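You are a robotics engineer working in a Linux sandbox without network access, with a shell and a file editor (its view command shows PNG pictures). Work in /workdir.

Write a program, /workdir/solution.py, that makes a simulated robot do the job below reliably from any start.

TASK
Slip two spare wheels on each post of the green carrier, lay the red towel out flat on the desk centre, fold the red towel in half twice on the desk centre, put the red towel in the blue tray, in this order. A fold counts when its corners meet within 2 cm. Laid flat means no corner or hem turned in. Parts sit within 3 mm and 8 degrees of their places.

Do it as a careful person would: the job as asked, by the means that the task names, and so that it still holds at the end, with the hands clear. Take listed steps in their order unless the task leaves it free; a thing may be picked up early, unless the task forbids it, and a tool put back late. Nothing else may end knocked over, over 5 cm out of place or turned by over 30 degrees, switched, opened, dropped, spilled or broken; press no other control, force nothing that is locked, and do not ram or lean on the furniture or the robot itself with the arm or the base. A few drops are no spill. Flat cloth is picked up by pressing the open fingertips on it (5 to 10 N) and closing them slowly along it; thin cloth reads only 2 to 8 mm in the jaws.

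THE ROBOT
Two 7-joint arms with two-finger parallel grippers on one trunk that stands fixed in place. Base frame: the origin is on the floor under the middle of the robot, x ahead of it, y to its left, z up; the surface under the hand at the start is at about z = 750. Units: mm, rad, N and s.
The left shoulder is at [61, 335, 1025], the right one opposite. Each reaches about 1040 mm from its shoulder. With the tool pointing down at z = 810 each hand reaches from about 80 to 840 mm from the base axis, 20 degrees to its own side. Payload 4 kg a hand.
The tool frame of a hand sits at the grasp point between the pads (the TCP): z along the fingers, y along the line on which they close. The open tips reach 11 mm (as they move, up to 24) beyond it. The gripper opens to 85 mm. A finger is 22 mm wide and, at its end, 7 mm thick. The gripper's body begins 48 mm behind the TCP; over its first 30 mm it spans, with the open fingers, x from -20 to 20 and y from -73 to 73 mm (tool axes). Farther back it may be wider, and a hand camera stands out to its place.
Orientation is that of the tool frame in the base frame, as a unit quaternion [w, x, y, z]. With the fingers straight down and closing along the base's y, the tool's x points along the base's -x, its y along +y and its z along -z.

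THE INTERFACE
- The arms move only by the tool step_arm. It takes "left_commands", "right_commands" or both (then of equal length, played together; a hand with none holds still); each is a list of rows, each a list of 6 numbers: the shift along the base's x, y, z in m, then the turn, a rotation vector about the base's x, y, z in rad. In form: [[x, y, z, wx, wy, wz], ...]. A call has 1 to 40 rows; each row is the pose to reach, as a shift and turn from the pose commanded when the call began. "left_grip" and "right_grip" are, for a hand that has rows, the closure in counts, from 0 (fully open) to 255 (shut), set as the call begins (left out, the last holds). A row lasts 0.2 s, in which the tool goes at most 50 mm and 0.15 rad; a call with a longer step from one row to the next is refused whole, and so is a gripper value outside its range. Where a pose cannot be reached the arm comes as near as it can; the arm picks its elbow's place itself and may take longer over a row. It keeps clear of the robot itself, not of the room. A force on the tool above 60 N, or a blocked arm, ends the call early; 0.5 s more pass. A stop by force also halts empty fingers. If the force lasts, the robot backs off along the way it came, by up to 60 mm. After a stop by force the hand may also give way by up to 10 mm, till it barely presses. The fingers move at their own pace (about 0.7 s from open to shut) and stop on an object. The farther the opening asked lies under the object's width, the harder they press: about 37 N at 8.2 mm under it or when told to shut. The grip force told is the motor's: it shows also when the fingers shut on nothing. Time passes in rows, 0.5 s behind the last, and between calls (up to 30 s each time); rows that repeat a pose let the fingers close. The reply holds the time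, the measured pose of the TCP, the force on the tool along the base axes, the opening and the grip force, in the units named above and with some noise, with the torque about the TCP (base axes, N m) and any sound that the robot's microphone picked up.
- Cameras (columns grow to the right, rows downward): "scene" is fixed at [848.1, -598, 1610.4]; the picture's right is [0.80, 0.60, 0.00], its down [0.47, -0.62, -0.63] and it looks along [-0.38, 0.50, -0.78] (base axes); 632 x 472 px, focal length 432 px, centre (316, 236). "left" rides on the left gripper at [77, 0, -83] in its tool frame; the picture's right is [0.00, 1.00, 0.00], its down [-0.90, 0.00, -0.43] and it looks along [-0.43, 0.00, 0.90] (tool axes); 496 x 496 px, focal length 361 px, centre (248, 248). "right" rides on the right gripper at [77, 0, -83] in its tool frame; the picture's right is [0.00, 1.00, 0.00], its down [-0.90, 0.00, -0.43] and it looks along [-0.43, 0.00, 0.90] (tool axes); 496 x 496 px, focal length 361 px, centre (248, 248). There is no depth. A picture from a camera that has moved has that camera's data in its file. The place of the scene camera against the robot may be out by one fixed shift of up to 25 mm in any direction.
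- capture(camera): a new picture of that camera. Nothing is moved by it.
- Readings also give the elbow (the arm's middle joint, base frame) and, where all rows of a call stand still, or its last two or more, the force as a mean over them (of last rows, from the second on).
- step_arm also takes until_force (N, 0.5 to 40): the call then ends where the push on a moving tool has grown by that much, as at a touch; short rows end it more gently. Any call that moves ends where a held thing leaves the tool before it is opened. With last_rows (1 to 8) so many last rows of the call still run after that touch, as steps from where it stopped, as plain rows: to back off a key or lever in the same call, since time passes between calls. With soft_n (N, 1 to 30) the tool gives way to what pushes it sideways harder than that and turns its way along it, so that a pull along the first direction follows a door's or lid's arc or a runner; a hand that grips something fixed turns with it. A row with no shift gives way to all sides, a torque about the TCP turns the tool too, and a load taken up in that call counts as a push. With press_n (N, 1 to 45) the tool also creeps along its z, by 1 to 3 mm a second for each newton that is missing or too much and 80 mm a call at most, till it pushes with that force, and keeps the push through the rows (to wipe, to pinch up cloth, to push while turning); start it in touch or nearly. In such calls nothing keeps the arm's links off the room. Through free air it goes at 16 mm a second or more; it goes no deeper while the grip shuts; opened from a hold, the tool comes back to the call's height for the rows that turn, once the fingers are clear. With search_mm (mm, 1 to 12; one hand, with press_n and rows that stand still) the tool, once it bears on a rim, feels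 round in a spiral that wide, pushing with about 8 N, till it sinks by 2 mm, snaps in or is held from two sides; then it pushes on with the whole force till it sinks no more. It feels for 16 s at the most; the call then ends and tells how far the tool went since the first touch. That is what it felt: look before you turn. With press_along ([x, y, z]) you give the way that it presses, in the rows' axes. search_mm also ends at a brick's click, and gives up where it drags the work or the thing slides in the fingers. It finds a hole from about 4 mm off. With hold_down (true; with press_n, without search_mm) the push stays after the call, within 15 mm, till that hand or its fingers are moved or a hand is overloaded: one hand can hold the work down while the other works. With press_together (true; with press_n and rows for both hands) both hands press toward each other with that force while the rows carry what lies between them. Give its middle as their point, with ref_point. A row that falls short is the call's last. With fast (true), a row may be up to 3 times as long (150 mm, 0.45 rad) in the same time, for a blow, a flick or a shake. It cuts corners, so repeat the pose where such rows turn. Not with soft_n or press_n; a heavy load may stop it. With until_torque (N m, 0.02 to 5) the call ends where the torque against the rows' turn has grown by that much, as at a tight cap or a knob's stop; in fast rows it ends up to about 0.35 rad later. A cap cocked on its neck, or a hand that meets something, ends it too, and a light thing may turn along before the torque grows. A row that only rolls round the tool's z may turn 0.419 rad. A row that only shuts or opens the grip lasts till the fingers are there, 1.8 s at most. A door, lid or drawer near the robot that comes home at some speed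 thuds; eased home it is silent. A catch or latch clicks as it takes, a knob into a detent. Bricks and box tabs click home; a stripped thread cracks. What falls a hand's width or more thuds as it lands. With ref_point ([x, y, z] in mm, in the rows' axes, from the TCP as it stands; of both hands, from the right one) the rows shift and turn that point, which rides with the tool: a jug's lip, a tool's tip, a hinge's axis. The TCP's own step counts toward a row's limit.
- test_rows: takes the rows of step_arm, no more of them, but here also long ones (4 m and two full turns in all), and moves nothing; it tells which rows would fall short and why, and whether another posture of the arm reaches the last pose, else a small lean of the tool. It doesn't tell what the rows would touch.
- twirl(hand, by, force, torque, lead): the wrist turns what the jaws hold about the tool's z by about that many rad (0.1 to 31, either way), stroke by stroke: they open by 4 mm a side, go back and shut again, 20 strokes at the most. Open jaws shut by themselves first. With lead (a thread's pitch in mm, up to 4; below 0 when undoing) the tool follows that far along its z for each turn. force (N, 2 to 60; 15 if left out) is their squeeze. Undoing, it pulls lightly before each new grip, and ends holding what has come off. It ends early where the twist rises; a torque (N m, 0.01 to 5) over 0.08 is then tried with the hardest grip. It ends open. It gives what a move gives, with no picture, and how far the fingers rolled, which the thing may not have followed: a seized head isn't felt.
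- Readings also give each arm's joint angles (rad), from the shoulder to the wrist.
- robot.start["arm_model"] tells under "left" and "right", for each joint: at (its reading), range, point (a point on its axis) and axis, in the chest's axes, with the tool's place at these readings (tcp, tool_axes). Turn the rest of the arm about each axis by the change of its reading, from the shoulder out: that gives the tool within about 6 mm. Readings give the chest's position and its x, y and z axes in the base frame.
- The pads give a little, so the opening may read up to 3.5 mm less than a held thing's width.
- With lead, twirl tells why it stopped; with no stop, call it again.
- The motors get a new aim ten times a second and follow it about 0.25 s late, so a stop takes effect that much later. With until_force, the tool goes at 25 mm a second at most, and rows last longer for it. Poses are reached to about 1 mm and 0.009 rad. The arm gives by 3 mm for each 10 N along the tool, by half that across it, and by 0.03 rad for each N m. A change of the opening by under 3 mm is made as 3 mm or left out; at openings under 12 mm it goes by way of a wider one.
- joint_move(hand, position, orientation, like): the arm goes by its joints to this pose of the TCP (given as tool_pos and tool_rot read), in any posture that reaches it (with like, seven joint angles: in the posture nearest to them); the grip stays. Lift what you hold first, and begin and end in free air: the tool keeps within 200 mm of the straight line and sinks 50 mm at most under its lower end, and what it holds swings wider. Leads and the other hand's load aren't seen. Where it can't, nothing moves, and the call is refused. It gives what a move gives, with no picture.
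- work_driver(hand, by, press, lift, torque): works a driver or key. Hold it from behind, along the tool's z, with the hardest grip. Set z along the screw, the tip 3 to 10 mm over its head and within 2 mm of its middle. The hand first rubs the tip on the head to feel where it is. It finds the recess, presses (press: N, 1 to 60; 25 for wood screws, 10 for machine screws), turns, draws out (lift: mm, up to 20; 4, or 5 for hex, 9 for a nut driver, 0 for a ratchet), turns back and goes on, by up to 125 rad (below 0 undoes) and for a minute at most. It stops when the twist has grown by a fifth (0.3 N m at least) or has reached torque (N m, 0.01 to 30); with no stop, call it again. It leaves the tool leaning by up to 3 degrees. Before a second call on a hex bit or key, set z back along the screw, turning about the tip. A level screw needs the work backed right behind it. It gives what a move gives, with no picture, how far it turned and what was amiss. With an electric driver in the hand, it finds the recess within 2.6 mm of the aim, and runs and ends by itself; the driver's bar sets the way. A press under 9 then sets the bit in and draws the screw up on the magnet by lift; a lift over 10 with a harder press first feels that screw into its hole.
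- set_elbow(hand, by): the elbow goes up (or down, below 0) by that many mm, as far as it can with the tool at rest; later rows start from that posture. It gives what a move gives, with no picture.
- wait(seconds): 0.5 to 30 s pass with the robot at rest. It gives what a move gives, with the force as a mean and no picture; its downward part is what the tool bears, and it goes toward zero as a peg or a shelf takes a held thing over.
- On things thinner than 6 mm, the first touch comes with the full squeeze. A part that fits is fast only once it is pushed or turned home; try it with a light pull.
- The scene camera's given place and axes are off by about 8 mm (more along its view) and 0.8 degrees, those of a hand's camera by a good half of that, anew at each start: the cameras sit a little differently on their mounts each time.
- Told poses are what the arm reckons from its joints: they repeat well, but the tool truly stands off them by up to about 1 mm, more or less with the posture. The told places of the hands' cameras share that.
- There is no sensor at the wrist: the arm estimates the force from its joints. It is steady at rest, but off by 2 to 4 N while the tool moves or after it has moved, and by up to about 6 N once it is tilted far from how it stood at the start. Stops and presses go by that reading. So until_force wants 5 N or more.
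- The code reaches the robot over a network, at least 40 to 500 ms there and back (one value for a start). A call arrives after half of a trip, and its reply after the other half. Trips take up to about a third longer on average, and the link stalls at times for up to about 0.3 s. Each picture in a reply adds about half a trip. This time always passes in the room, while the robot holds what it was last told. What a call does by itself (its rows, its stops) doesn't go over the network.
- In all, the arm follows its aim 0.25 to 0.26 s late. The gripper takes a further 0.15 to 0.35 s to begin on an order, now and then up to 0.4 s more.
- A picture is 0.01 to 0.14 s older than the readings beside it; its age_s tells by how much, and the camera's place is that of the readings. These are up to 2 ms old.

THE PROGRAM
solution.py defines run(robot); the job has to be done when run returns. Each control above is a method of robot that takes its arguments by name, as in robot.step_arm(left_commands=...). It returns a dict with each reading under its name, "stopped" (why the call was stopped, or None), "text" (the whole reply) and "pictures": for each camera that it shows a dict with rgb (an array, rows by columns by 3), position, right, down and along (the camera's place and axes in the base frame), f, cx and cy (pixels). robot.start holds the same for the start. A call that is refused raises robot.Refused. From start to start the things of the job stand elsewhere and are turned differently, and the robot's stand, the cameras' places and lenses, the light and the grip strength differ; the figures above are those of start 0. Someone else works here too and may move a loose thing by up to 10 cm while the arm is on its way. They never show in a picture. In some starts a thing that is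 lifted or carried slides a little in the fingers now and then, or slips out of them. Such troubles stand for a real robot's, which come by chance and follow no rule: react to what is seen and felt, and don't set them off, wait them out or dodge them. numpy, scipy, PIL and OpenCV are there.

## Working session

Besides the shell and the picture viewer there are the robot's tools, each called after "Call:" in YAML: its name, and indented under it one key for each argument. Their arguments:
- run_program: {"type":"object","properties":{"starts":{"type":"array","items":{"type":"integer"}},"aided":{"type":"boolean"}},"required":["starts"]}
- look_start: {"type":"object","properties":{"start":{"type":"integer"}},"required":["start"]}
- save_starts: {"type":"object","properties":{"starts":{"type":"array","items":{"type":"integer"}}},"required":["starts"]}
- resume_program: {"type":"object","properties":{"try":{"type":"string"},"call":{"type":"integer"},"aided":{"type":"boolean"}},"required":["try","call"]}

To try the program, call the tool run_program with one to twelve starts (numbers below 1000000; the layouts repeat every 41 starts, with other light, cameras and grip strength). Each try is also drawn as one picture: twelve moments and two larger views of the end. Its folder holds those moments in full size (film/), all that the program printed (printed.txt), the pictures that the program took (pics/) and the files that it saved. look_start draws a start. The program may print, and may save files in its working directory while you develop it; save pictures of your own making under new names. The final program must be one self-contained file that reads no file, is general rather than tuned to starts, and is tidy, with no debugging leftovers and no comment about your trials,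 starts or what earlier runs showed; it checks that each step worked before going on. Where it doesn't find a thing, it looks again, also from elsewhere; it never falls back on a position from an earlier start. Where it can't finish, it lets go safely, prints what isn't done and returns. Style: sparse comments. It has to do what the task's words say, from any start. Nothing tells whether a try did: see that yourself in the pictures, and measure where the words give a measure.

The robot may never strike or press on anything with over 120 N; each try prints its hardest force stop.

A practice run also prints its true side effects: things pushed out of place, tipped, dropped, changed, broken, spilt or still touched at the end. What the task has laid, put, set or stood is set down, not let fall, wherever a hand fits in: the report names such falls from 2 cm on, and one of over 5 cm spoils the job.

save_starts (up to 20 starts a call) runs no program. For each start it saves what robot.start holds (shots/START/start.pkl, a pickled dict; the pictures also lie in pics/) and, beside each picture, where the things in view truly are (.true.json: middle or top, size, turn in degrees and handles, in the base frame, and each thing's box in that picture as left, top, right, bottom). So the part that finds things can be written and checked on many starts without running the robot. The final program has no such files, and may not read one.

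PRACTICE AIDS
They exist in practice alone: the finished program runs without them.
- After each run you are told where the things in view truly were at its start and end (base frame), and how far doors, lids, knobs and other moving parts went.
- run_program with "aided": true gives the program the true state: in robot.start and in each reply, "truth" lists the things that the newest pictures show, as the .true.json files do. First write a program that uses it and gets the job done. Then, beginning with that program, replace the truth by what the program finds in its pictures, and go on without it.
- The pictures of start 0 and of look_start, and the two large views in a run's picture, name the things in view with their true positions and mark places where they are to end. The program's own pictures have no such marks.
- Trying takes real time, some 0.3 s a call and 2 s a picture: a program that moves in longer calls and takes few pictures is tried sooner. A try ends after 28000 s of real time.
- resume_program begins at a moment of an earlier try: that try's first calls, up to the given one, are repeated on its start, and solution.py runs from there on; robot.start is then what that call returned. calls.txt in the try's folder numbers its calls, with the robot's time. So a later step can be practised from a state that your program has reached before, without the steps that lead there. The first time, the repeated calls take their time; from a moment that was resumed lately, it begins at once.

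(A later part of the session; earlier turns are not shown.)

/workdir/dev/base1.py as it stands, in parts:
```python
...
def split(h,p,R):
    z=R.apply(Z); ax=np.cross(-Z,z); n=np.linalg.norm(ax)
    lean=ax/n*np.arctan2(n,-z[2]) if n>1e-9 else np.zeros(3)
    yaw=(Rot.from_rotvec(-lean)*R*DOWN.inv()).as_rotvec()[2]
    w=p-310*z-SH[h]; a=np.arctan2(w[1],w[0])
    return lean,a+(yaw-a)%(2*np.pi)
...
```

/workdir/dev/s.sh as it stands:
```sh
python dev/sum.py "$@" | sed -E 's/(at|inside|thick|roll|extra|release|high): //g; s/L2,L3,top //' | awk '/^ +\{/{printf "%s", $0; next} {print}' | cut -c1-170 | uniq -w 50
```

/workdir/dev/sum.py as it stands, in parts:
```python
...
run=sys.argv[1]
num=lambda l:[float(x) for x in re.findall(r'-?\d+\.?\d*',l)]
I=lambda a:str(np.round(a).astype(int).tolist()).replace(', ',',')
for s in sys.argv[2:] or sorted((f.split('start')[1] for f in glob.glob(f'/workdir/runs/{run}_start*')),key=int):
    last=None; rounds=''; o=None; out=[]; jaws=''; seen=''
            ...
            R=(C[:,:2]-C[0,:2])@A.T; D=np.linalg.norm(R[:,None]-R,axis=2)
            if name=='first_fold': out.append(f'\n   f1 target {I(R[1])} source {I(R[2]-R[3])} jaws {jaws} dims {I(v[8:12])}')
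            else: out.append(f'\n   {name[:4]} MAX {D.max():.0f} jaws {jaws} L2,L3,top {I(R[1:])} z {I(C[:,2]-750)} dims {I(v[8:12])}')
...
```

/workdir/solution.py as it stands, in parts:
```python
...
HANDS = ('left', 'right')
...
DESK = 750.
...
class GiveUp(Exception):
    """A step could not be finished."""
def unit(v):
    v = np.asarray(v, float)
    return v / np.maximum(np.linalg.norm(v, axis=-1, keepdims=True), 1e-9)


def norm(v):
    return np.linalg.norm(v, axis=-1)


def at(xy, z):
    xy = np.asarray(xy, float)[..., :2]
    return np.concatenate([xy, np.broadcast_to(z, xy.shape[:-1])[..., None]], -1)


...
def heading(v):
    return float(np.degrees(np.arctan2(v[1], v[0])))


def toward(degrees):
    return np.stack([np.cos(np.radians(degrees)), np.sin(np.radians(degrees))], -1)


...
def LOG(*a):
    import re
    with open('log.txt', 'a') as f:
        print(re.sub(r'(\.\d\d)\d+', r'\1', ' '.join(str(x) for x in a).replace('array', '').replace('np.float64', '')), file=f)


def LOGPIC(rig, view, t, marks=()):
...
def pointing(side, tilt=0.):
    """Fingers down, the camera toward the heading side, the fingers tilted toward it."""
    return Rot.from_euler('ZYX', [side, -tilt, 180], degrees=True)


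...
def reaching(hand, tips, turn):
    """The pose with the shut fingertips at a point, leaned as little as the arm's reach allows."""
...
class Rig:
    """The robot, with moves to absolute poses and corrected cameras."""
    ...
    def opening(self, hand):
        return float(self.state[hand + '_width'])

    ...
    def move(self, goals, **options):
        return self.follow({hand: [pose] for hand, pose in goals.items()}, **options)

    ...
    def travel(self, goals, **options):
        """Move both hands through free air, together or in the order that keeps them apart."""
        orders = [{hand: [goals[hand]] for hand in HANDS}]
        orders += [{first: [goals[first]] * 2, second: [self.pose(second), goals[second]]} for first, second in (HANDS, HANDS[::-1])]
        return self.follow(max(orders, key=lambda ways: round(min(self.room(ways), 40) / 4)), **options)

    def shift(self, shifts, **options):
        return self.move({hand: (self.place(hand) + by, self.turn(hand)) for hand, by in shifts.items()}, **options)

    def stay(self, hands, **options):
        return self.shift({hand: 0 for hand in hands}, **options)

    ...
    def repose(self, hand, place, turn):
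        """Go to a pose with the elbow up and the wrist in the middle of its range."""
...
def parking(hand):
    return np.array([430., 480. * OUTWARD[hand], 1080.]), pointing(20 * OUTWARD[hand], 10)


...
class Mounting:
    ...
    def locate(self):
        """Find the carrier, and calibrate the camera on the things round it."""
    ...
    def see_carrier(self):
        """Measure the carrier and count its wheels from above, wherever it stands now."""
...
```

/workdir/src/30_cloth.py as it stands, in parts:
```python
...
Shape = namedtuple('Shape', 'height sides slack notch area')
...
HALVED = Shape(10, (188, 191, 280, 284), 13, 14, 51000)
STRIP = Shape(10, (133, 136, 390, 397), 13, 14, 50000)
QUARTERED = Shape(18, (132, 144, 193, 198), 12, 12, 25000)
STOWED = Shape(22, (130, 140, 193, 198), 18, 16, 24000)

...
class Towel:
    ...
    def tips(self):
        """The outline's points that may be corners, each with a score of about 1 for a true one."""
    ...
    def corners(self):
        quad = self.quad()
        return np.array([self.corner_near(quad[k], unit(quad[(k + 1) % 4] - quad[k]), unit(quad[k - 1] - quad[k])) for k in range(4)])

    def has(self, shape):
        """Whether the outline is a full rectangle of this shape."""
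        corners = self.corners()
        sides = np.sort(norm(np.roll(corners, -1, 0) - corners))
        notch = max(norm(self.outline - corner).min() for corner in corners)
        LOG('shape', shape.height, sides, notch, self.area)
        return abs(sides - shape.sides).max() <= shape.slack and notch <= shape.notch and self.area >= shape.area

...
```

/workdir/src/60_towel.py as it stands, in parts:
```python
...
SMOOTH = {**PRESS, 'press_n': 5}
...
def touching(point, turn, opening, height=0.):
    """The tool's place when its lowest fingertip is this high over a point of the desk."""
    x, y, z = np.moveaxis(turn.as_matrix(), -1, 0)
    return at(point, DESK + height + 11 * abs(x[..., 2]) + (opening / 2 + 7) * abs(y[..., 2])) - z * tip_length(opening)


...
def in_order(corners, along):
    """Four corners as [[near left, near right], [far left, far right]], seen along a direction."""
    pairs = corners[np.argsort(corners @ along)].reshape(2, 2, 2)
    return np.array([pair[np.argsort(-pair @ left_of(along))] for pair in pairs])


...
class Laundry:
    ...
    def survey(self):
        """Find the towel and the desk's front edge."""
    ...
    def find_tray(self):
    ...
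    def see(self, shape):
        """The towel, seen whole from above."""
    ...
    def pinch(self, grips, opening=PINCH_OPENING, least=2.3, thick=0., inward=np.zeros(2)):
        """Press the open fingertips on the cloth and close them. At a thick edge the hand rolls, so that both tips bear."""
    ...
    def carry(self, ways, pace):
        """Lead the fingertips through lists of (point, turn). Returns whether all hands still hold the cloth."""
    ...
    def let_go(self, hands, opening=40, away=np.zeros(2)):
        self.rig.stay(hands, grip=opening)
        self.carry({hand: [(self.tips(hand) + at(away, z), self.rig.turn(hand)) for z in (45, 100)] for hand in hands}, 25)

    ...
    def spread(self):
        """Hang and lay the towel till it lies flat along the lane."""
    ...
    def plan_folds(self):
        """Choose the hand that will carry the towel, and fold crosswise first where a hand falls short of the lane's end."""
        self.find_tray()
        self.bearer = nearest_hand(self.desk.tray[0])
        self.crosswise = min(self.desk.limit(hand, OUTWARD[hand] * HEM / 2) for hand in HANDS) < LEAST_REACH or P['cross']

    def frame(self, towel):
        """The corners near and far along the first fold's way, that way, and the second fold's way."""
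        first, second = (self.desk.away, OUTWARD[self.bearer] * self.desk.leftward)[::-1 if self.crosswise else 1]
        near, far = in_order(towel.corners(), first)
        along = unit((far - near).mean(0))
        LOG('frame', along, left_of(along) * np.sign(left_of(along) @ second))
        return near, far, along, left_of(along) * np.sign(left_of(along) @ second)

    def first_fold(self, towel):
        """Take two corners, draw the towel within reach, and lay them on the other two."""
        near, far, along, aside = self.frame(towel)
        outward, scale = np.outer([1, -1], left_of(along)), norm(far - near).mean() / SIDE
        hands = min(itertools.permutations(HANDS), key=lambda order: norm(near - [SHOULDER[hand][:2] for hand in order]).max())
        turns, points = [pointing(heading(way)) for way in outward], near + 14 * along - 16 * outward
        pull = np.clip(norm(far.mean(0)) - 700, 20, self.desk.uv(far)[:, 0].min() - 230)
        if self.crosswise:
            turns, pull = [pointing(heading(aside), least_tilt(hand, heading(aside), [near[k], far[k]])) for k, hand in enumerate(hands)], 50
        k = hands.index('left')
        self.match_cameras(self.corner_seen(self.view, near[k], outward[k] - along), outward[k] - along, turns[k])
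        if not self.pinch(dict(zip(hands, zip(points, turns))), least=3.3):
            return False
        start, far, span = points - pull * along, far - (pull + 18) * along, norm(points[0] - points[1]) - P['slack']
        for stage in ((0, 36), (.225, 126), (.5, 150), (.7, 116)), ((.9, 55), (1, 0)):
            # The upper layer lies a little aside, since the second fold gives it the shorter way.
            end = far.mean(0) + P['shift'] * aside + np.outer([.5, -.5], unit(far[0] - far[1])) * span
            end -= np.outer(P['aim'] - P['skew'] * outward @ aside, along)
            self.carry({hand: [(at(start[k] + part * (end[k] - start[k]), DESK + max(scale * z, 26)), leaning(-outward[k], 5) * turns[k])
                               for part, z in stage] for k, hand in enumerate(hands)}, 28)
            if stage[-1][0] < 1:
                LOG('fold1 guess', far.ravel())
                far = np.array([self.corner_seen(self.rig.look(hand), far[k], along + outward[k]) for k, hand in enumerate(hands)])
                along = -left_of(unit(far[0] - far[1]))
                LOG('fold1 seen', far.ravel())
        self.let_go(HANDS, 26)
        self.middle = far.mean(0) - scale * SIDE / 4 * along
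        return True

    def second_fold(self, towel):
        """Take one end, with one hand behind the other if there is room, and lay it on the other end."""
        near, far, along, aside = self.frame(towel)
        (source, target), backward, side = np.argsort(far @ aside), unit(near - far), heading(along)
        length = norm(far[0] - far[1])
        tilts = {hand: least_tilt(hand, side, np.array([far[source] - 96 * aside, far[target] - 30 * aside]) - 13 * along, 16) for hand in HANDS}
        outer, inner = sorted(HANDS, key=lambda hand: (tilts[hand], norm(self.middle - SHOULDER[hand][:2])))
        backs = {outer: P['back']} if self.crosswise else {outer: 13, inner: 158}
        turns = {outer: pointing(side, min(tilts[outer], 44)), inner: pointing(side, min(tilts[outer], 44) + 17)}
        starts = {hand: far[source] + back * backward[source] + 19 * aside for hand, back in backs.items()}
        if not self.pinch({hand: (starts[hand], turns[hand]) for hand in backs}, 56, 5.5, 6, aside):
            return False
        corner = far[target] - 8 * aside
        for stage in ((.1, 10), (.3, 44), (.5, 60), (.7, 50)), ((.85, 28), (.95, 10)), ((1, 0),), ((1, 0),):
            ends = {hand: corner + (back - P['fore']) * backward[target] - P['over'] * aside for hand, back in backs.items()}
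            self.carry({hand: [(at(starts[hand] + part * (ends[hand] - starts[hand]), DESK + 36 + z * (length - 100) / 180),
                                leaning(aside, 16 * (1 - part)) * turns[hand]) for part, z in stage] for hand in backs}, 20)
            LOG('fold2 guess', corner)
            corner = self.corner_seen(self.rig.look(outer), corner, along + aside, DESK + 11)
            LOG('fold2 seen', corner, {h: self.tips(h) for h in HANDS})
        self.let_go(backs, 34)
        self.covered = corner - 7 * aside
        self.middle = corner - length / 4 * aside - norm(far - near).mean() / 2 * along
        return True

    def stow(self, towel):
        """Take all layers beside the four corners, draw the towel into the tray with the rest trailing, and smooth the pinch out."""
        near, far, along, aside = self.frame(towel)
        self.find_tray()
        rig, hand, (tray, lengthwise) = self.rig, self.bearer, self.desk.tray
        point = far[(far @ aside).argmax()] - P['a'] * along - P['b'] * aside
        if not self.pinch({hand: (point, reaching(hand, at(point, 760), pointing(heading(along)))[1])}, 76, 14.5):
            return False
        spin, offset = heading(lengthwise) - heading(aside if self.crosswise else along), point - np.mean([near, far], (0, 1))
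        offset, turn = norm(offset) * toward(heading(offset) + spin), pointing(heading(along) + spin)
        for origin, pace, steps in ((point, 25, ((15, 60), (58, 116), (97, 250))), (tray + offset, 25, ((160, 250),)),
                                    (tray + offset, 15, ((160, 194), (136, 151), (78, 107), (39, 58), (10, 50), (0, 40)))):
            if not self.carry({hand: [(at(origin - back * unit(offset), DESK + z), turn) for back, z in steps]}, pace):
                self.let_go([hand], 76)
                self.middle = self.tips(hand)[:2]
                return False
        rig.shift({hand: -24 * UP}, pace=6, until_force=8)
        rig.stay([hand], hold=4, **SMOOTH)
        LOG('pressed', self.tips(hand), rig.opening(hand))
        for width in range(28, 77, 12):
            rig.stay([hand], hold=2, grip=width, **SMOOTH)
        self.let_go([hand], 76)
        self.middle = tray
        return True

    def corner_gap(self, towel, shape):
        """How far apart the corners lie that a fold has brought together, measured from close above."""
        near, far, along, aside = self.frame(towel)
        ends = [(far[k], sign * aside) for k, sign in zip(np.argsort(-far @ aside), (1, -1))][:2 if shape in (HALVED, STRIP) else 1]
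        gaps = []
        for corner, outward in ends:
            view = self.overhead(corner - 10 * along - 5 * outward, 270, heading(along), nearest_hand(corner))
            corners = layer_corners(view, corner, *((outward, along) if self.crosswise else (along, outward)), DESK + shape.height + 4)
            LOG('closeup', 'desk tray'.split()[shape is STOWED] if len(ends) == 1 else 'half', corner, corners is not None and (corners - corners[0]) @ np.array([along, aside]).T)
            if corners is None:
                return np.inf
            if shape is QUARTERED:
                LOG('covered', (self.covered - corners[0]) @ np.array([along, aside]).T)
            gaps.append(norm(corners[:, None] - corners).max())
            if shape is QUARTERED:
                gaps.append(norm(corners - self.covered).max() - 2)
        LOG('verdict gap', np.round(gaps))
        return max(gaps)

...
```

```bash
cd /workdir; cat > dev/means.py <<'E'
import sys,re,subprocess,numpy as np
for r in sys.argv[1:]:
    t=subprocess.run(['python','dev/sum.py',r],capture_output=True,text=True,cwd='/workdir').stdout
    num=lambda l:[float(x) for x in re.findall(r'-?\d+\.?\d*',l)]
    F=[];S=[];T=[];last=None
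    for l in t.split('\n'):
        l=l.strip()
        if l.startswith('f1 target'): last=num(l[3:])[:4]; F.append(last)
        if l.startswith('seco MAX'): v=num(l[l.index('top')+3:])[:6]; S.append([num(l)[0]]+v+last); prev=v
        if l.startswith('stow MAX'): v=num(l[l.index('top')+3:])[:6]; T.append([num(l)[0]]+v+list(np.subtract(v,prev)))
    np.set_printoptions(precision=1,suppress=True,linewidth=200)
    for n,X in (('f1 t(al,as) s(al,as)',F),('f2 MAX L2 L3 top | f1',S),('stow MAX L2 L3 top | drift',T)):
        if X: X=np.array(X); print(r,n,len(X),'med',np.median(X,0),'mad',1.48*np.median(abs(X-np.median(X,0)),0))
E
python dev/means.py 051 055 056 060 061; grep -h "^P = " runs/060_start7*/solution.py | head -1; bash dev/s.sh 060 | grep -v stow | cut -c1-110 | head -70
```

```text
051 f1 t(al,as) s(al,as) 23 med [-1. -1.  3. 13.] mad [4.4 3.  4.4 5.9]
051 f2 MAX L2 L3 top | f1 21 med [16. -1.  0.  2.  7. -3. -5. -1. -1.  3. 13.] mad [ 3.   3.   3.   3.   7.4  3.  10.4  4.4  3.   4.4  5.9]
051 stow MAX L2 L3 top | drift 48 med [25. -2.  3.  4.  6.  5. -8.  0.  2.  2. -1.  6. -3.] mad [11.8  6.7  8.9  5.9 13.3 12.6 14.8  5.9  5.9  4.4  8.1 11.8 11.8]
055 f1 t(al,as) s(al,as) 26 med [-1.5  4.   3.   8. ] mad [5.2 4.4 2.2 1.5]
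055 f2 MAX L2 L3 top | f1 24 med [ 20.    1.    3.5   6.    8.    5.  -12.   -1.5   4.    3.    8. ] mad [3.  3.7 5.2 4.4 5.2 4.4 7.4 5.2 5.2 2.2 1.5]
055 stow MAX L2 L3 top | drift 24 med [34.5 13.  12.5 19.5 20.  24.5 15.  13.   7.5 15.5  9.  17.  20.5] mad [17.8 19.2 12.6 23.7 19.2 19.2 34.  24.4 14.8 24.4 20.7 22.2 28.1]
056 f1 t(al,as) s(al,as) 22 med [-3.  10.   2.5 14. ] mad [3.  1.5 3.7 3. ]
056 f2 MAX L2 L3 top | f1 21 med [19. -2. 11.  6. 16.  3.  2. -3. 10.  3. 14.] mad [4.4 1.5 3.  4.4 7.4 5.9 8.9 3.  1.5 3.  3. ]
056 stow MAX L2 L3 top | drift 16 med [ 25.    0.5  -2.5  10.   -1.   14.  -19.    2.  -12.5   3.5 -15.    7.5 -18.5] mad [ 5.9  5.2  3.   5.9 12.6  3.  11.1  3.   5.2  3.7  8.1  5.9  8.1]
060 f1 t(al,as) s(al,as) 24 med [-1.   8.5  5.  13. ] mad [3.  2.2 3.7 3. ]
060 f2 MAX L2 L3 top | f1 19 med [17. -1.  9.  8. 12.  3. -2. -1.  9.  5. 13.] mad [3.  3.  3.  4.4 5.9 7.4 7.4 3.  3.  4.4 3. ]
060 stow MAX L2 L3 top | drift 22 med [ 30.5 -17.   23.   -4.5  26.5  -1.5   9.5 -16.   14.  -11.   13.    1.    9.5] mad [ 7.4  7.4  8.1  6.7  6.7 14.1 10.4  7.4  6.7 10.4  5.9 11.8 11.8]
061 f1 t(al,as) s(al,as) 22 med [ 0.   8.   4.  11.5] mad [3.  2.2 1.5 2.2]
061 f2 MAX L2 L3 top | f1 18 med [18.   0.   8.  11.   9.5  7.  -7.  -0.5  8.   4.  11. ] mad [1.5 1.5 1.5 2.2 6.7 1.5 3.  2.2 1.5 1.5 1.5]
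061 stow MAX L2 L3 top | drift 10 med [17.   2.5  3.  15.   4.5 10.  -5.5  2.  -4.5  3.5 -4.5  1.5 -0.5] mad [4.4 3.7 1.5 5.9 3.  4.4 8.1 3.7 2.2 5.9 4.4 5.2 6.7]
P = dict(aim=28, skew=3, shift=10, fore=13, over=45, back=50, slack=8, cross=False, at=0, inside=25, opening=76, thick=12, roll=20, end=8, release=64, anchor=3, unanchor=3)
== 66  rounds 2222
   f1 target [-6,9] source [5,17] jaws 4 4 dims [195,197,283,288]
   seco MAX 14 jaws 6 10 [[-3,10],[5,6],[-8,1]] z [3,9,12,30] dims [192,191,137,142]
  rounds l2222 unfinished
== 68  rounds 22
   f1 target [-3,8] source [5,12] jaws 4 4 dims [186,183,279,279]
  SHORT 181.7 ['left  the arm would meet the other arm; short by 7.0 mm and 0.01 rad)']
  SHORT 183.2 ['right  the arm would meet the other arm; short by 15.0 mm and 0.0 rad)']
 : not reached {right: ([-10.94,   8.21,  91.72]), left: ([-9.7 , 32.95, 76.64])}
   second_fold False jaws 4 4 rounds 22
   f1 target [-3,9] source [5,13] jaws 4 4 dims [185,183,280,283]
  SHORT 322.8 ['left  the arm would meet the other arm; short by 5.0 mm and 0.0 rad)']
  SHORT 323.7 ['left  the arm would meet the other arm; short by 13.0 mm and 0.0 rad)']
 : not reached {left: ([-19.9 ,  33.45,  86.52]), right: ([ 0.05,  0.74, 64.02])}
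   second_fold False jaws 4 4 rounds 22
   f1 target [-4,10] source [8,11] jaws 4 4 dims [186,184,280,281]
   seco MAX 19 jaws 7 10 [[-3,11],[4,12],[-6,-4]] z [3,9,14,23] dims [195,195,133,147]
== 69  rounds 22222r22222
   f1 target [-1,4] source [-4,11] jaws 4 4 dims [198,196,280,280]
   seco MAX 17 jaws 6 8 [[-1,4],[9,14],[5,-2]] z [3,8,11,27] dims [198,190,135,149]
== 70  rounds 22
   f1 target [-1,6] source [5,13] jaws 4 4 dims [182,184,279,280]
   seco MAX 15 jaws 7 9 [[-2,7],[8,7],[4,-7]] z [3,11,15,31] dims [196,197,136,144]
   f1 target [2,7] source [2,14] jaws 4 4 dims [198,197,279,278]
   seco MAX 17 jaws 6 12 [[3,7],[15,7],[12,-8]] z [3,9,12,26] dims [206,190,125,141]
== 71  rounds 222r222
   f1 target [-4,5] source [8,11] jaws 4 4 dims [196,202,279,280]
   seco MAX 18 jaws 7 8 [[-5,7],[3,6],[-1,-11]] z [3,5,13,29] dims [186,199,134,143]
   f1 target [-1,7] source [4,15] jaws 5 4 dims [197,200,281,282]
   seco MAX 15 jaws 7 9 [[0,7],[6,8],[5,-7]] z [3,8,14,27] dims [185,187,138,145]
== 72  rounds 22
   f1 target [-3,9] source [6,12] jaws 4 4 dims [186,185,279,282]
   seco MAX 13 jaws 6 8 [[-3,10],[1,12],[-6,1]] z [3,9,14,28] dims [198,196,136,145]
   f1 target [-2,7] source [-7,15] jaws 4 4 dims [197,194,281,283]
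   seco MAX 17 jaws 7 8 [[-1,7],[10,13],[7,0]] z [3,8,7,27] dims [200,196,136,148]
== 73  rounds 222
   f1 target [-4,11] source [10,16] jaws 4 4 dims [186,185,281,282]
   seco MAX 14 jaws 6 9 [[-4,12],[-1,14],[-10,6]] z [3,10,15,28] dims [199,200,134,141]
   f1 target [1,7] source [3,16] jaws 5 4 dims [199,198,282,284]
   second_fold False jaws 4 8 
== 74  rounds 22
   f1 target [0,11] source [10,13] jaws 4 4 dims [186,184,279,280]
   seco MAX 14 jaws 6 8 [[0,11],[3,14],[-5,3]] z [3,9,15,29] dims [199,197,135,145]
   f1 target [3,7] source [6,14] jaws 4 4 dims [198,200,282,279]
   seco MAX 21 jaws 6 8 [[3,7],[9,5],[1,-14]] z [3,8,12,31] dims [202,179,135,142] 
== 75  rounds 22
   f1 target [3,8] source [5,12] jaws 4 4 dims [198,195,281,280]
  SHORT 178.8 ['left  the arm would meet the other arm; short by 34.0 mm and 0.05 rad)']
  SHORT 180.2 ['left  the arm would meet the other arm; short by 17.0 mm and 0.01 rad)']
 : not reached {left: ([-33.38,  46.5 ,  61.42]), right: ([-4.52,  6.47, 47.42])}
   second_fold False jaws 4 4 rounds 22
   f1 target [1,7] source [0,12] jaws 5 5 dims [198,195,281,283]
   seco MAX 26 jaws 7 9 [[3,7],[13,23],[12,7]] z [3,8,6,28] dims [206,205,135,149] rounds 222
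   f1 target [1,8] source [6,14] jaws 4 4 dims [186,182,280,282]
   seco MAX 12 jaws 6 8 [[2,8],[11,4],[3,-3]] z [3,9,15,26] dims [198,200,137,137]
== 76  rounds 2222
   f1 target [4,10] source [4,11] jaws 4 4 dims [197,200,278,283]
   seco MAX 18 jaws 6 8 [[3,10],[9,10],[7,-8]] z [3,8,13,29] dims [199,196,128,145]
   f1 target [-3,15] source [9,15] jaws 4 4 dims [186,183,280,287]
   second_fold False jaws 6 8 
== 77  rounds 22
   f1 target [-1,14] source [10,16] jaws 4 4 dims [187,184,280,288]
   seco MAX 19 jaws 6 8 [[-2,13],[8,18],[-5,7]] z [3,8,13,29] dims [197,198,134,146]
   f1 target [0,9] source [4,13] jaws 4 4 dims [187,186,280,283]
   seco MAX 18 jaws 6 8 [[-1,9],[4,11],[3,-7]] z [3,8,14,24] dims [198,194,135,147]
== 78  rounds 22
   f1 target [-4,10] source [9,15] jaws 4 4 dims [184,183,279,282]
   seco MAX 14 jaws 7 8 [[-3,11],[1,12],[-9,2]] z [3,8,14,28] dims [197,196,135,143]
   f1 target [1,11] source [1,11] jaws 4 4 dims [197,199,279,280]
   seco MAX 19 jaws 7 9 [[3,10],[10,16],[8,0]] z [3,7,11,26] dims [203,196,129,148]
```

```bash
cd /workdir; grep -A3 "^matched" runs/061_start87/log.txt | grep "^pinch" | cut -c1-200; for d in runs/0[456]*_start{5,26,46,67,87}; do [ -f $d/log.txt ] && grep -q "^matched" $d/log.txt && { r=${d:5:3}; s=${d##*start}; echo -n "$r "; bash dev/s.sh $r $s 2>/dev/null| cut -c1-130; }; done; cat dev/r_cycle.py
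```

```text
pinch {'right': (([ 722.66, -546.89]), ([ 723.94, -546.81,  754.34]), 3.5), 'left': (([ 450.49, -306.38]), ([ 453.11, -308.35,  760.84]), 3.2)}
pinched {'right': 3.2, 'left': 3.2}
pinch {'right': (([ 723.14, -538.67]), ([ 724.63, -540.41,  753.64]), 4.5), 'left': (([ 459.57, -297.73]), ([ 461.27, -300.22,  759.6 ]), 3.2)}
pinched {'right': 4.5, 'left': 3.2}
pinch {'right': (([ 727.24, -531.24]), ([ 729.14, -532.32,  754.15]), 3.5), 'left': (([ 468.25, -288.52]), ([ 469.81, -291.67,  759.16]), 4.8)}
pinched {'right': 3.2, 'left': 4.5}
049 047 048 050 == 26 
  {cross: False, shift: 5, slack: 22, 0, w: 84, b: 62} rounds 2rrrrr222   f1 target [3,-16] source [-20,18] jaws 4 3 dims [396,393
   seco MAX 32 jaws 7 [[4,-17],[-20,4],[8,-10]] z [5,11,12,17] dims [182,185,153,143]  False
  {cross: True, shift: 6, slack: 3, 0, w: 76, b: 58} rounds rr222r2r22   f1 target [-14,-9] source [-31,12] jaws 4 3 dims [400,392
   seco MAX 37 jaws 7 [[-14,-10],[-25,-6],[10,-20]] z [7,11,19,9] dims [191,196,155,143]
   stow MAX 80 jaws 14 [[3,70],[-3,74],[35,73]] z [6,7,11,7] dims [182,178,161,154]
   stow MAX 80 jaws 14 [[3,70],[-3,74],[34,72]] z [6,7,11,7] dims [183,180,161,156]  False 
050 == 46 
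  {cross: True, shift: 6, slack: 3, 25, w: 84, b: 62} rounds 2rr2r2222rr222222r222   f1 target [-9,1] source [-8,7] jaws 3 4 dims 
   seco MAX 23 jaws 8 [[-9,1],[-6,5],[6,-14]] z [3,10,16,22] dims [187,200,143,139]
   stow MAX 36 jaws 20 [[-9,31],[-8,36],[16,16]] z [7,7,12,25] dims [172,167,147,143]
   stow MAX 36 jaws 20 [[-9,31],[-7,36],[16,16]] z [7,7,12,25] dims [171,163,149,143]  False 
061 == 87  rounds 22
   first_fold False jaws 3 3 rounds 
   first_fold False jaws 4 3 rounds 
   first_fold False jaws 3 4 
P = dict(aim=28, skew=3, shift=10, fore=13, over=45, back=50, slack=8, cross=False, at=0, inside=25, opening=76, thick=12, roll=20, end=8, release=64, anchor=3, unanchor=3)


def corners_now(rig):
    return next((np.array(t['own_corners']) for t in rig.state['truth'] if t['name'] == 'red towel'), np.zeros((4, 3)))


def close_up(self, towel, tag):
    near, far, along, aside = self.frame(towel)
    corner = far[(far @ aside).argmax()]
    self.overhead(corner - 10 * along - 5 * aside, 270, heading(along), self.bearer if tag == 'tray' else 'right')
    LOG('closeup', tag, corner)
    C = corners_now(self.rig)[:, :2]
    return norm(C[:, None] - C).max()


def run(robot):
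    import os
    rng = np.random.default_rng(int.from_bytes(os.urandom(4), 'little'))
    rig = Rig(robot)
    rig.repose('left', *parking('left'))
    m = Mounting(rig)
    choose, carry = Laundry.choose, Laundry.carry

    def capped(self, towel):
        if rig.state['clock'] > 540:
            raise GiveUp('time')
        return choose(self, towel)

    Laundry.choose = capped
    try:
        m.locate()
        m.see_carrier()
        self = Laundry(rig, m.carrier)
        self.survey()
        while rig.state['clock'] < 420:
            self.plan_folds()
            towel = self.folded(self.first_fold, self.spread(), STRIP if self.crosswise else HALVED)
            towel = towel and self.folded(self.second_fold, towel, QUARTERED)
            if towel and close_up(self, towel, 'desk') < 30:
                pick = lambda *a: a[rng.integers(len(a))]
                P.update(pick(dict(inside=25, opening=76), dict(inside=25, opening=76), dict(inside=31, opening=84)), roll=pick(5, 20, 20), at=pick(0, 0, 15), release=pick(52, 64))
                LOG('verdict', {k: P[k] for k in ('at', 'inside', 'roll', 'release')})
                if self.stow(towel):
                    self.in_tray()
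                    close_up(self, Towel(self.view, self.desk.tray[0], DESK + STOWED.height), 'tray')
                else:
                    LOG('stow', False)
    except GiveUp as e:
        print('Not done:', e)
    print('END', rig.state['clock'])
```

```bash
cd /workdir; for s in 80 84 79; do awk '/^placed/{p=$0} /^matched/{n++; if(n==1){print p; f=1}} f{print} /^first_fold/{if(f) exit}' runs/061_start$s/log.txt | grep -v "^joints\|^room\|stop" | cut -c1-200; echo; done
```

```text
placed [  23.9   145.66   14.89 -131.28] [ 419.45  135.11  414.86 -130.81] 76.11
matched [8.24 0.25 0.  ] [ 8.24 -0.3  -0.04  0.    0.    0.  ]
pinch {'left': (([496.61, 270.95]), ([500.23, 270.7 , 752.8 ]), 4.0), 'right': (([487.88,  26.01]), ([489.9 ,  27.33, 752.9 ]), 4.0)}
pinched {'left': 4.0, 'right': 4.0}
fold1 guess [675.52 279.05 670.79  13.13]
  look left 243.9 [([[549.0, 289.0, 867.0], [534.0, 18.0, 867.0], [640.0, 6.0, 753.0], [653.0, 278.0, 755.0]], 0.49, 885.0)]
  look right 243.9 [([[549.0, 289.0, 867.0], [534.0, 17.0, 867.0], [640.0, 6.0, 753.0], [653.0, 278.0, 755.0]], 0.49, 885.0)]
fold1 seen [653.58 276.01 639.87   7.16]
  look right 253.0 [([[669.0, 285.0, 756.0], [661.0, 15.0, 764.0], [639.0, 3.0, 753.0], [662.0, 275.0, 753.0]], 0.52, 769.0)]
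first_fold True [468.47 291.37 465.69  12.38 669.65 284.26 659.64   9.05] [201.31 193.98] [279.  275.4]

placed [  31.62  155.52   12.28 -122.34] [ 426.1   133.12  413.58 -133.29] 65.09
matched [-1.57 -1.09  0.  ] [-1.52  1.08  0.08  0.    0.    0.  ]
pinch {'left': (([503.91, 135.4 ]), ([505.76, 135.4 , 753.1 ]), 4.0), 'right': (([ 486.26, -110.51]), ([ 489.1 , -109.56,  753.5 ]), 4.0)}
pinched {'left': 4.0, 'right': 4.0}
fold1 guess [ 688.23  138.08  676.08 -128.35]
  look left 241.5 [([[561.0, 151.0, 867.0], [540.0, -120.0, 866.0], [651.0, -139.0, 753.0], [673.0, 134.0, 756.0]], 0.51, 884.0)]
  look right 241.5 [([[561.0, 151.0, 867.0], [540.0, -120.0, 866.0], [651.0, -139.0, 753.0], [673.0, 134.0, 756.0]], 0.51, 884.0)]
fold1 seen [ 676.69  132.61  650.79 -136.99]
  look right 251.3 [([[692.0, 138.0, 757.0], [662.0, -131.0, 765.0], [648.0, -145.0, 753.0], [689.0, 129.0, 753.0]], 0.52, 771.0)]
first_fold True [ 496.63  156.85  470.18 -119.39  694.09  139.01  663.16 -144.79] [198.26 194.65] [277.5  285.48]

placed [  36.9   150.79   21.22 -123.35] [ 425.56  136.51  415.83 -140.42] 108.93
matched [-2.58  2.41  0.  ] [-2.7  -2.12 -0.15  0.    0.    0.  ]
pinch {'left': (([560.41, 122.57]), ([562.7, 121.9, 752.9]), 4.8), 'right': (([ 545.34, -119.55]), ([ 547.03, -118.83,  753.2 ]), 4.4)}
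pinched {'left': 4.8, 'right': 4.4}
fold1 guess [ 732.08  132.52  721.59 -144.38]
  look left 278.1 [([[715.0, 129.0, 753.0], [700.0, -145.0, 758.0], [587.0, -127.0, 864.0], [607.0, 142.0, 868.0]], 0.51, 882.0)]
  look right 278.1 [([[715.0, 129.0, 753.0], [700.0, -145.0, 758.0], [587.0, -127.0, 864.0], [607.0, 142.0, 867.0]], 0.51, 881.0)]
fold1 seen [ 712.77  131.17  702.1  -142.78]
  look right 287.0 [([[724.0, 128.0, 753.0], [699.0, -146.0, 754.0], [710.0, -132.0, 764.0], [725.0, 138.0, 759.0]], 0.52, 770.0)]
first_fold True [ 540.64  147.69  526.94 -130.96  726.8   138.    710.73 -147.89] [186.41 184.57] [278.98 286.34]
```

```bash
cd /workdir; cp -r src /tmp/src_061; python - <<'E'
import re
p='src/60_towel.py'; s=open(p).read()
a=s.index('    def stow(self, towel):'); b=s.index('    def corner_gap(')
s=s[:a]+'''    def stow(self, towel):
        """Take all layers beside the four corners, draw the towel into the tray with the rest trailing, and smooth the pinch out."""
        near, far, along, aside = self.frame(towel)
        self.find_tray()
        rig, hand, (tray, lengthwise) = self.rig, self.bearer, self.desk.tray
        ahead, outward = (aside, along) if self.crosswise else (along, aside)
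        point = far[(far @ aside).argmax()] - P['a'] * ahead - P['b'] * outward + 6 * self.crosswise * (outward - ahead)
        if not self.pinch({hand: (point, reaching(hand, at(point, 760), pointing(heading(ahead)))[1])}, 76, 14.5):
            return False
        spin, offset = heading(lengthwise) - heading(ahead), point - np.mean([near, far], (0, 1))
        offset, outward = (norm(way) * toward(heading(way) + spin) for way in (offset, outward))
        # The hand comes down from the side, so that the hanging corners are laid outward.
        goal, turn = tray + offset + P['out'] * outward, pointing(heading(lengthwise))
        for origin, pace, steps in ((point, 25, ((15, 60), (58, 116), (97, 250))), (goal, 25, ((160, 250),)),
                                    (goal, 15, ((160, 194), (136, 151), (78, 107), (39, 62), (8, 56), (0, 52)))):
            if not self.carry({hand: [(at(origin - back * unit(offset), DESK + z), turn) for back, z in steps]}, pace):
                self.let_go([hand], 76)
                self.middle = self.tips(hand)[:2]
                return False
        rig.shift({hand: at(-P['back_in'] * outward, -36)}, pace=6, until_force=8)
        rig.stay([hand], hold=4, **SMOOTH)
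        LOG('pressed', self.tips(hand), rig.opening(hand))
        for width in range(28, 77, 12):
            rig.shift({hand: at(P['bias'] * outward, 0)}, hold=2, grip=width, **SMOOTH)
        self.let_go([hand], 76)
        self.middle = tray
        return True

'''+s[b:]
s=s.replace("if not self.pinch(dict(zip(hands, zip(points, turns))), least=3.3):","if not self.pinch(dict(zip(hands, zip(points, turns))), least=2.3 if self.crosswise else 3.3):")
s=s.replace("+ 19 * aside for hand","+ 20 * aside for hand")
open(p,'w').write(s)
p='src/30_cloth.py'; s=open(p).read()
s=s.replace("QUARTERED = Shape(18, (132, 144, 193, 198), 12, 12, 25000)","QUARTERED = Shape(18, (131, 143, 194, 200), 14, 12, 25000)")
s=s.replace("STOWED = Shape(22, (130, 140, 193, 198), 18, 16, 24000)","STOWED = Shape(22, (137, 142, 192, 199), 14, 16, 24000)")
open(p,'w').write(s)
E
cat > dev/r_cycle.py <<'E'
P = dict(aim=30.5, skew=5.5, shift=10.5, fore=8, over=46.5, back=50, slack=10, cross=False, a=27, b=58, out=14, back_in=26, bias=2)


def feel(self, hand, point, turn):
    rig = self.rig
    turn = reaching(hand, at(point, 765), turn)[1]
    rig.travel({**{h: parking(h) for h in HANDS}, hand: (touching(point, turn, 12, 55), turn)}, grip=12, hold=1)
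    rig.move({hand: (touching(point, turn, 12, 10), turn)}, pace=5, until_force=8)
    z = [self.tips(hand)[2]]
    for n in (7, 7):
        rig.stay([hand], hold=5, press_n=n, press_along=[0, 0, -1])
        z.append(self.tips(hand)[2])
    rig.move({hand: (touching(point, turn, 12, 55), turn)}, pace=15)
    return np.round(np.array(z) - 750, 1)


def run(robot):
    rig = Rig(robot)
    rig.repose('left', *parking('left'))
    m = Mounting(rig)
    choose = Laundry.choose

    def capped(self, towel):
        if rig.state['clock'] > 520:
            raise GiveUp('time')
        return choose(self, towel)

    def look(self, shape):
        towel = self.see(shape)
        LOGPIC(rig, self.view, towel)
        LOG({HALVED: 'first_fold', STRIP: 'first_fold', QUARTERED: 'second_fold', STOWED: 'stow'}[shape], True, in_order(towel.corners(), self.desk.away).ravel(), *[f(in_order(towel.corners(), self.desk.away)) for f in (lambda c: norm(c[1] - c[0]), lambda c: norm(c[:, 0] - c[:, 1]))])
        LOG('verdict', 'has' if towel.has(shape) else 'NOT')
        return towel, self.corner_gap(towel, shape)

    Laundry.choose = capped
    try:
        m.locate()
        m.see_carrier()
        self = Laundry(rig, m.carrier)
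        self.survey()
        while rig.state['clock'] < 430:
            self.plan_folds()
            if not self.first_fold(self.spread()):
                LOG('first_fold', False)
                continue
            towel, gap = look(self, STRIP if self.crosswise else HALVED)
            if gap > 45:
                continue
            if not self.second_fold(towel):
                LOG('second_fold', False)
                continue
            towel, gap = look(self, QUARTERED)
            if gap > 35:
                continue
            if not self.stow(towel):
                LOG('stow', False)
                continue
            towel, gap = look(self, STOWED)
            near, far, along, aside = self.frame(towel)
            ahead, outward = (aside, along) if self.crosswise else (along, aside)
            corner = far[(far @ aside).argmax()]
            LOG('verdict feel', [feel(self, self.bearer, corner - a * ahead - 40 * outward, pointing(heading(ahead))) for a in (28, 110)])
    except GiveUp as e:
        print('Not done:', e)
    print('END', rig.state['clock'])
E
cp solution.py /tmp/solution_061.py; ./b.sh r_cycle
```

```text
(no output)
```

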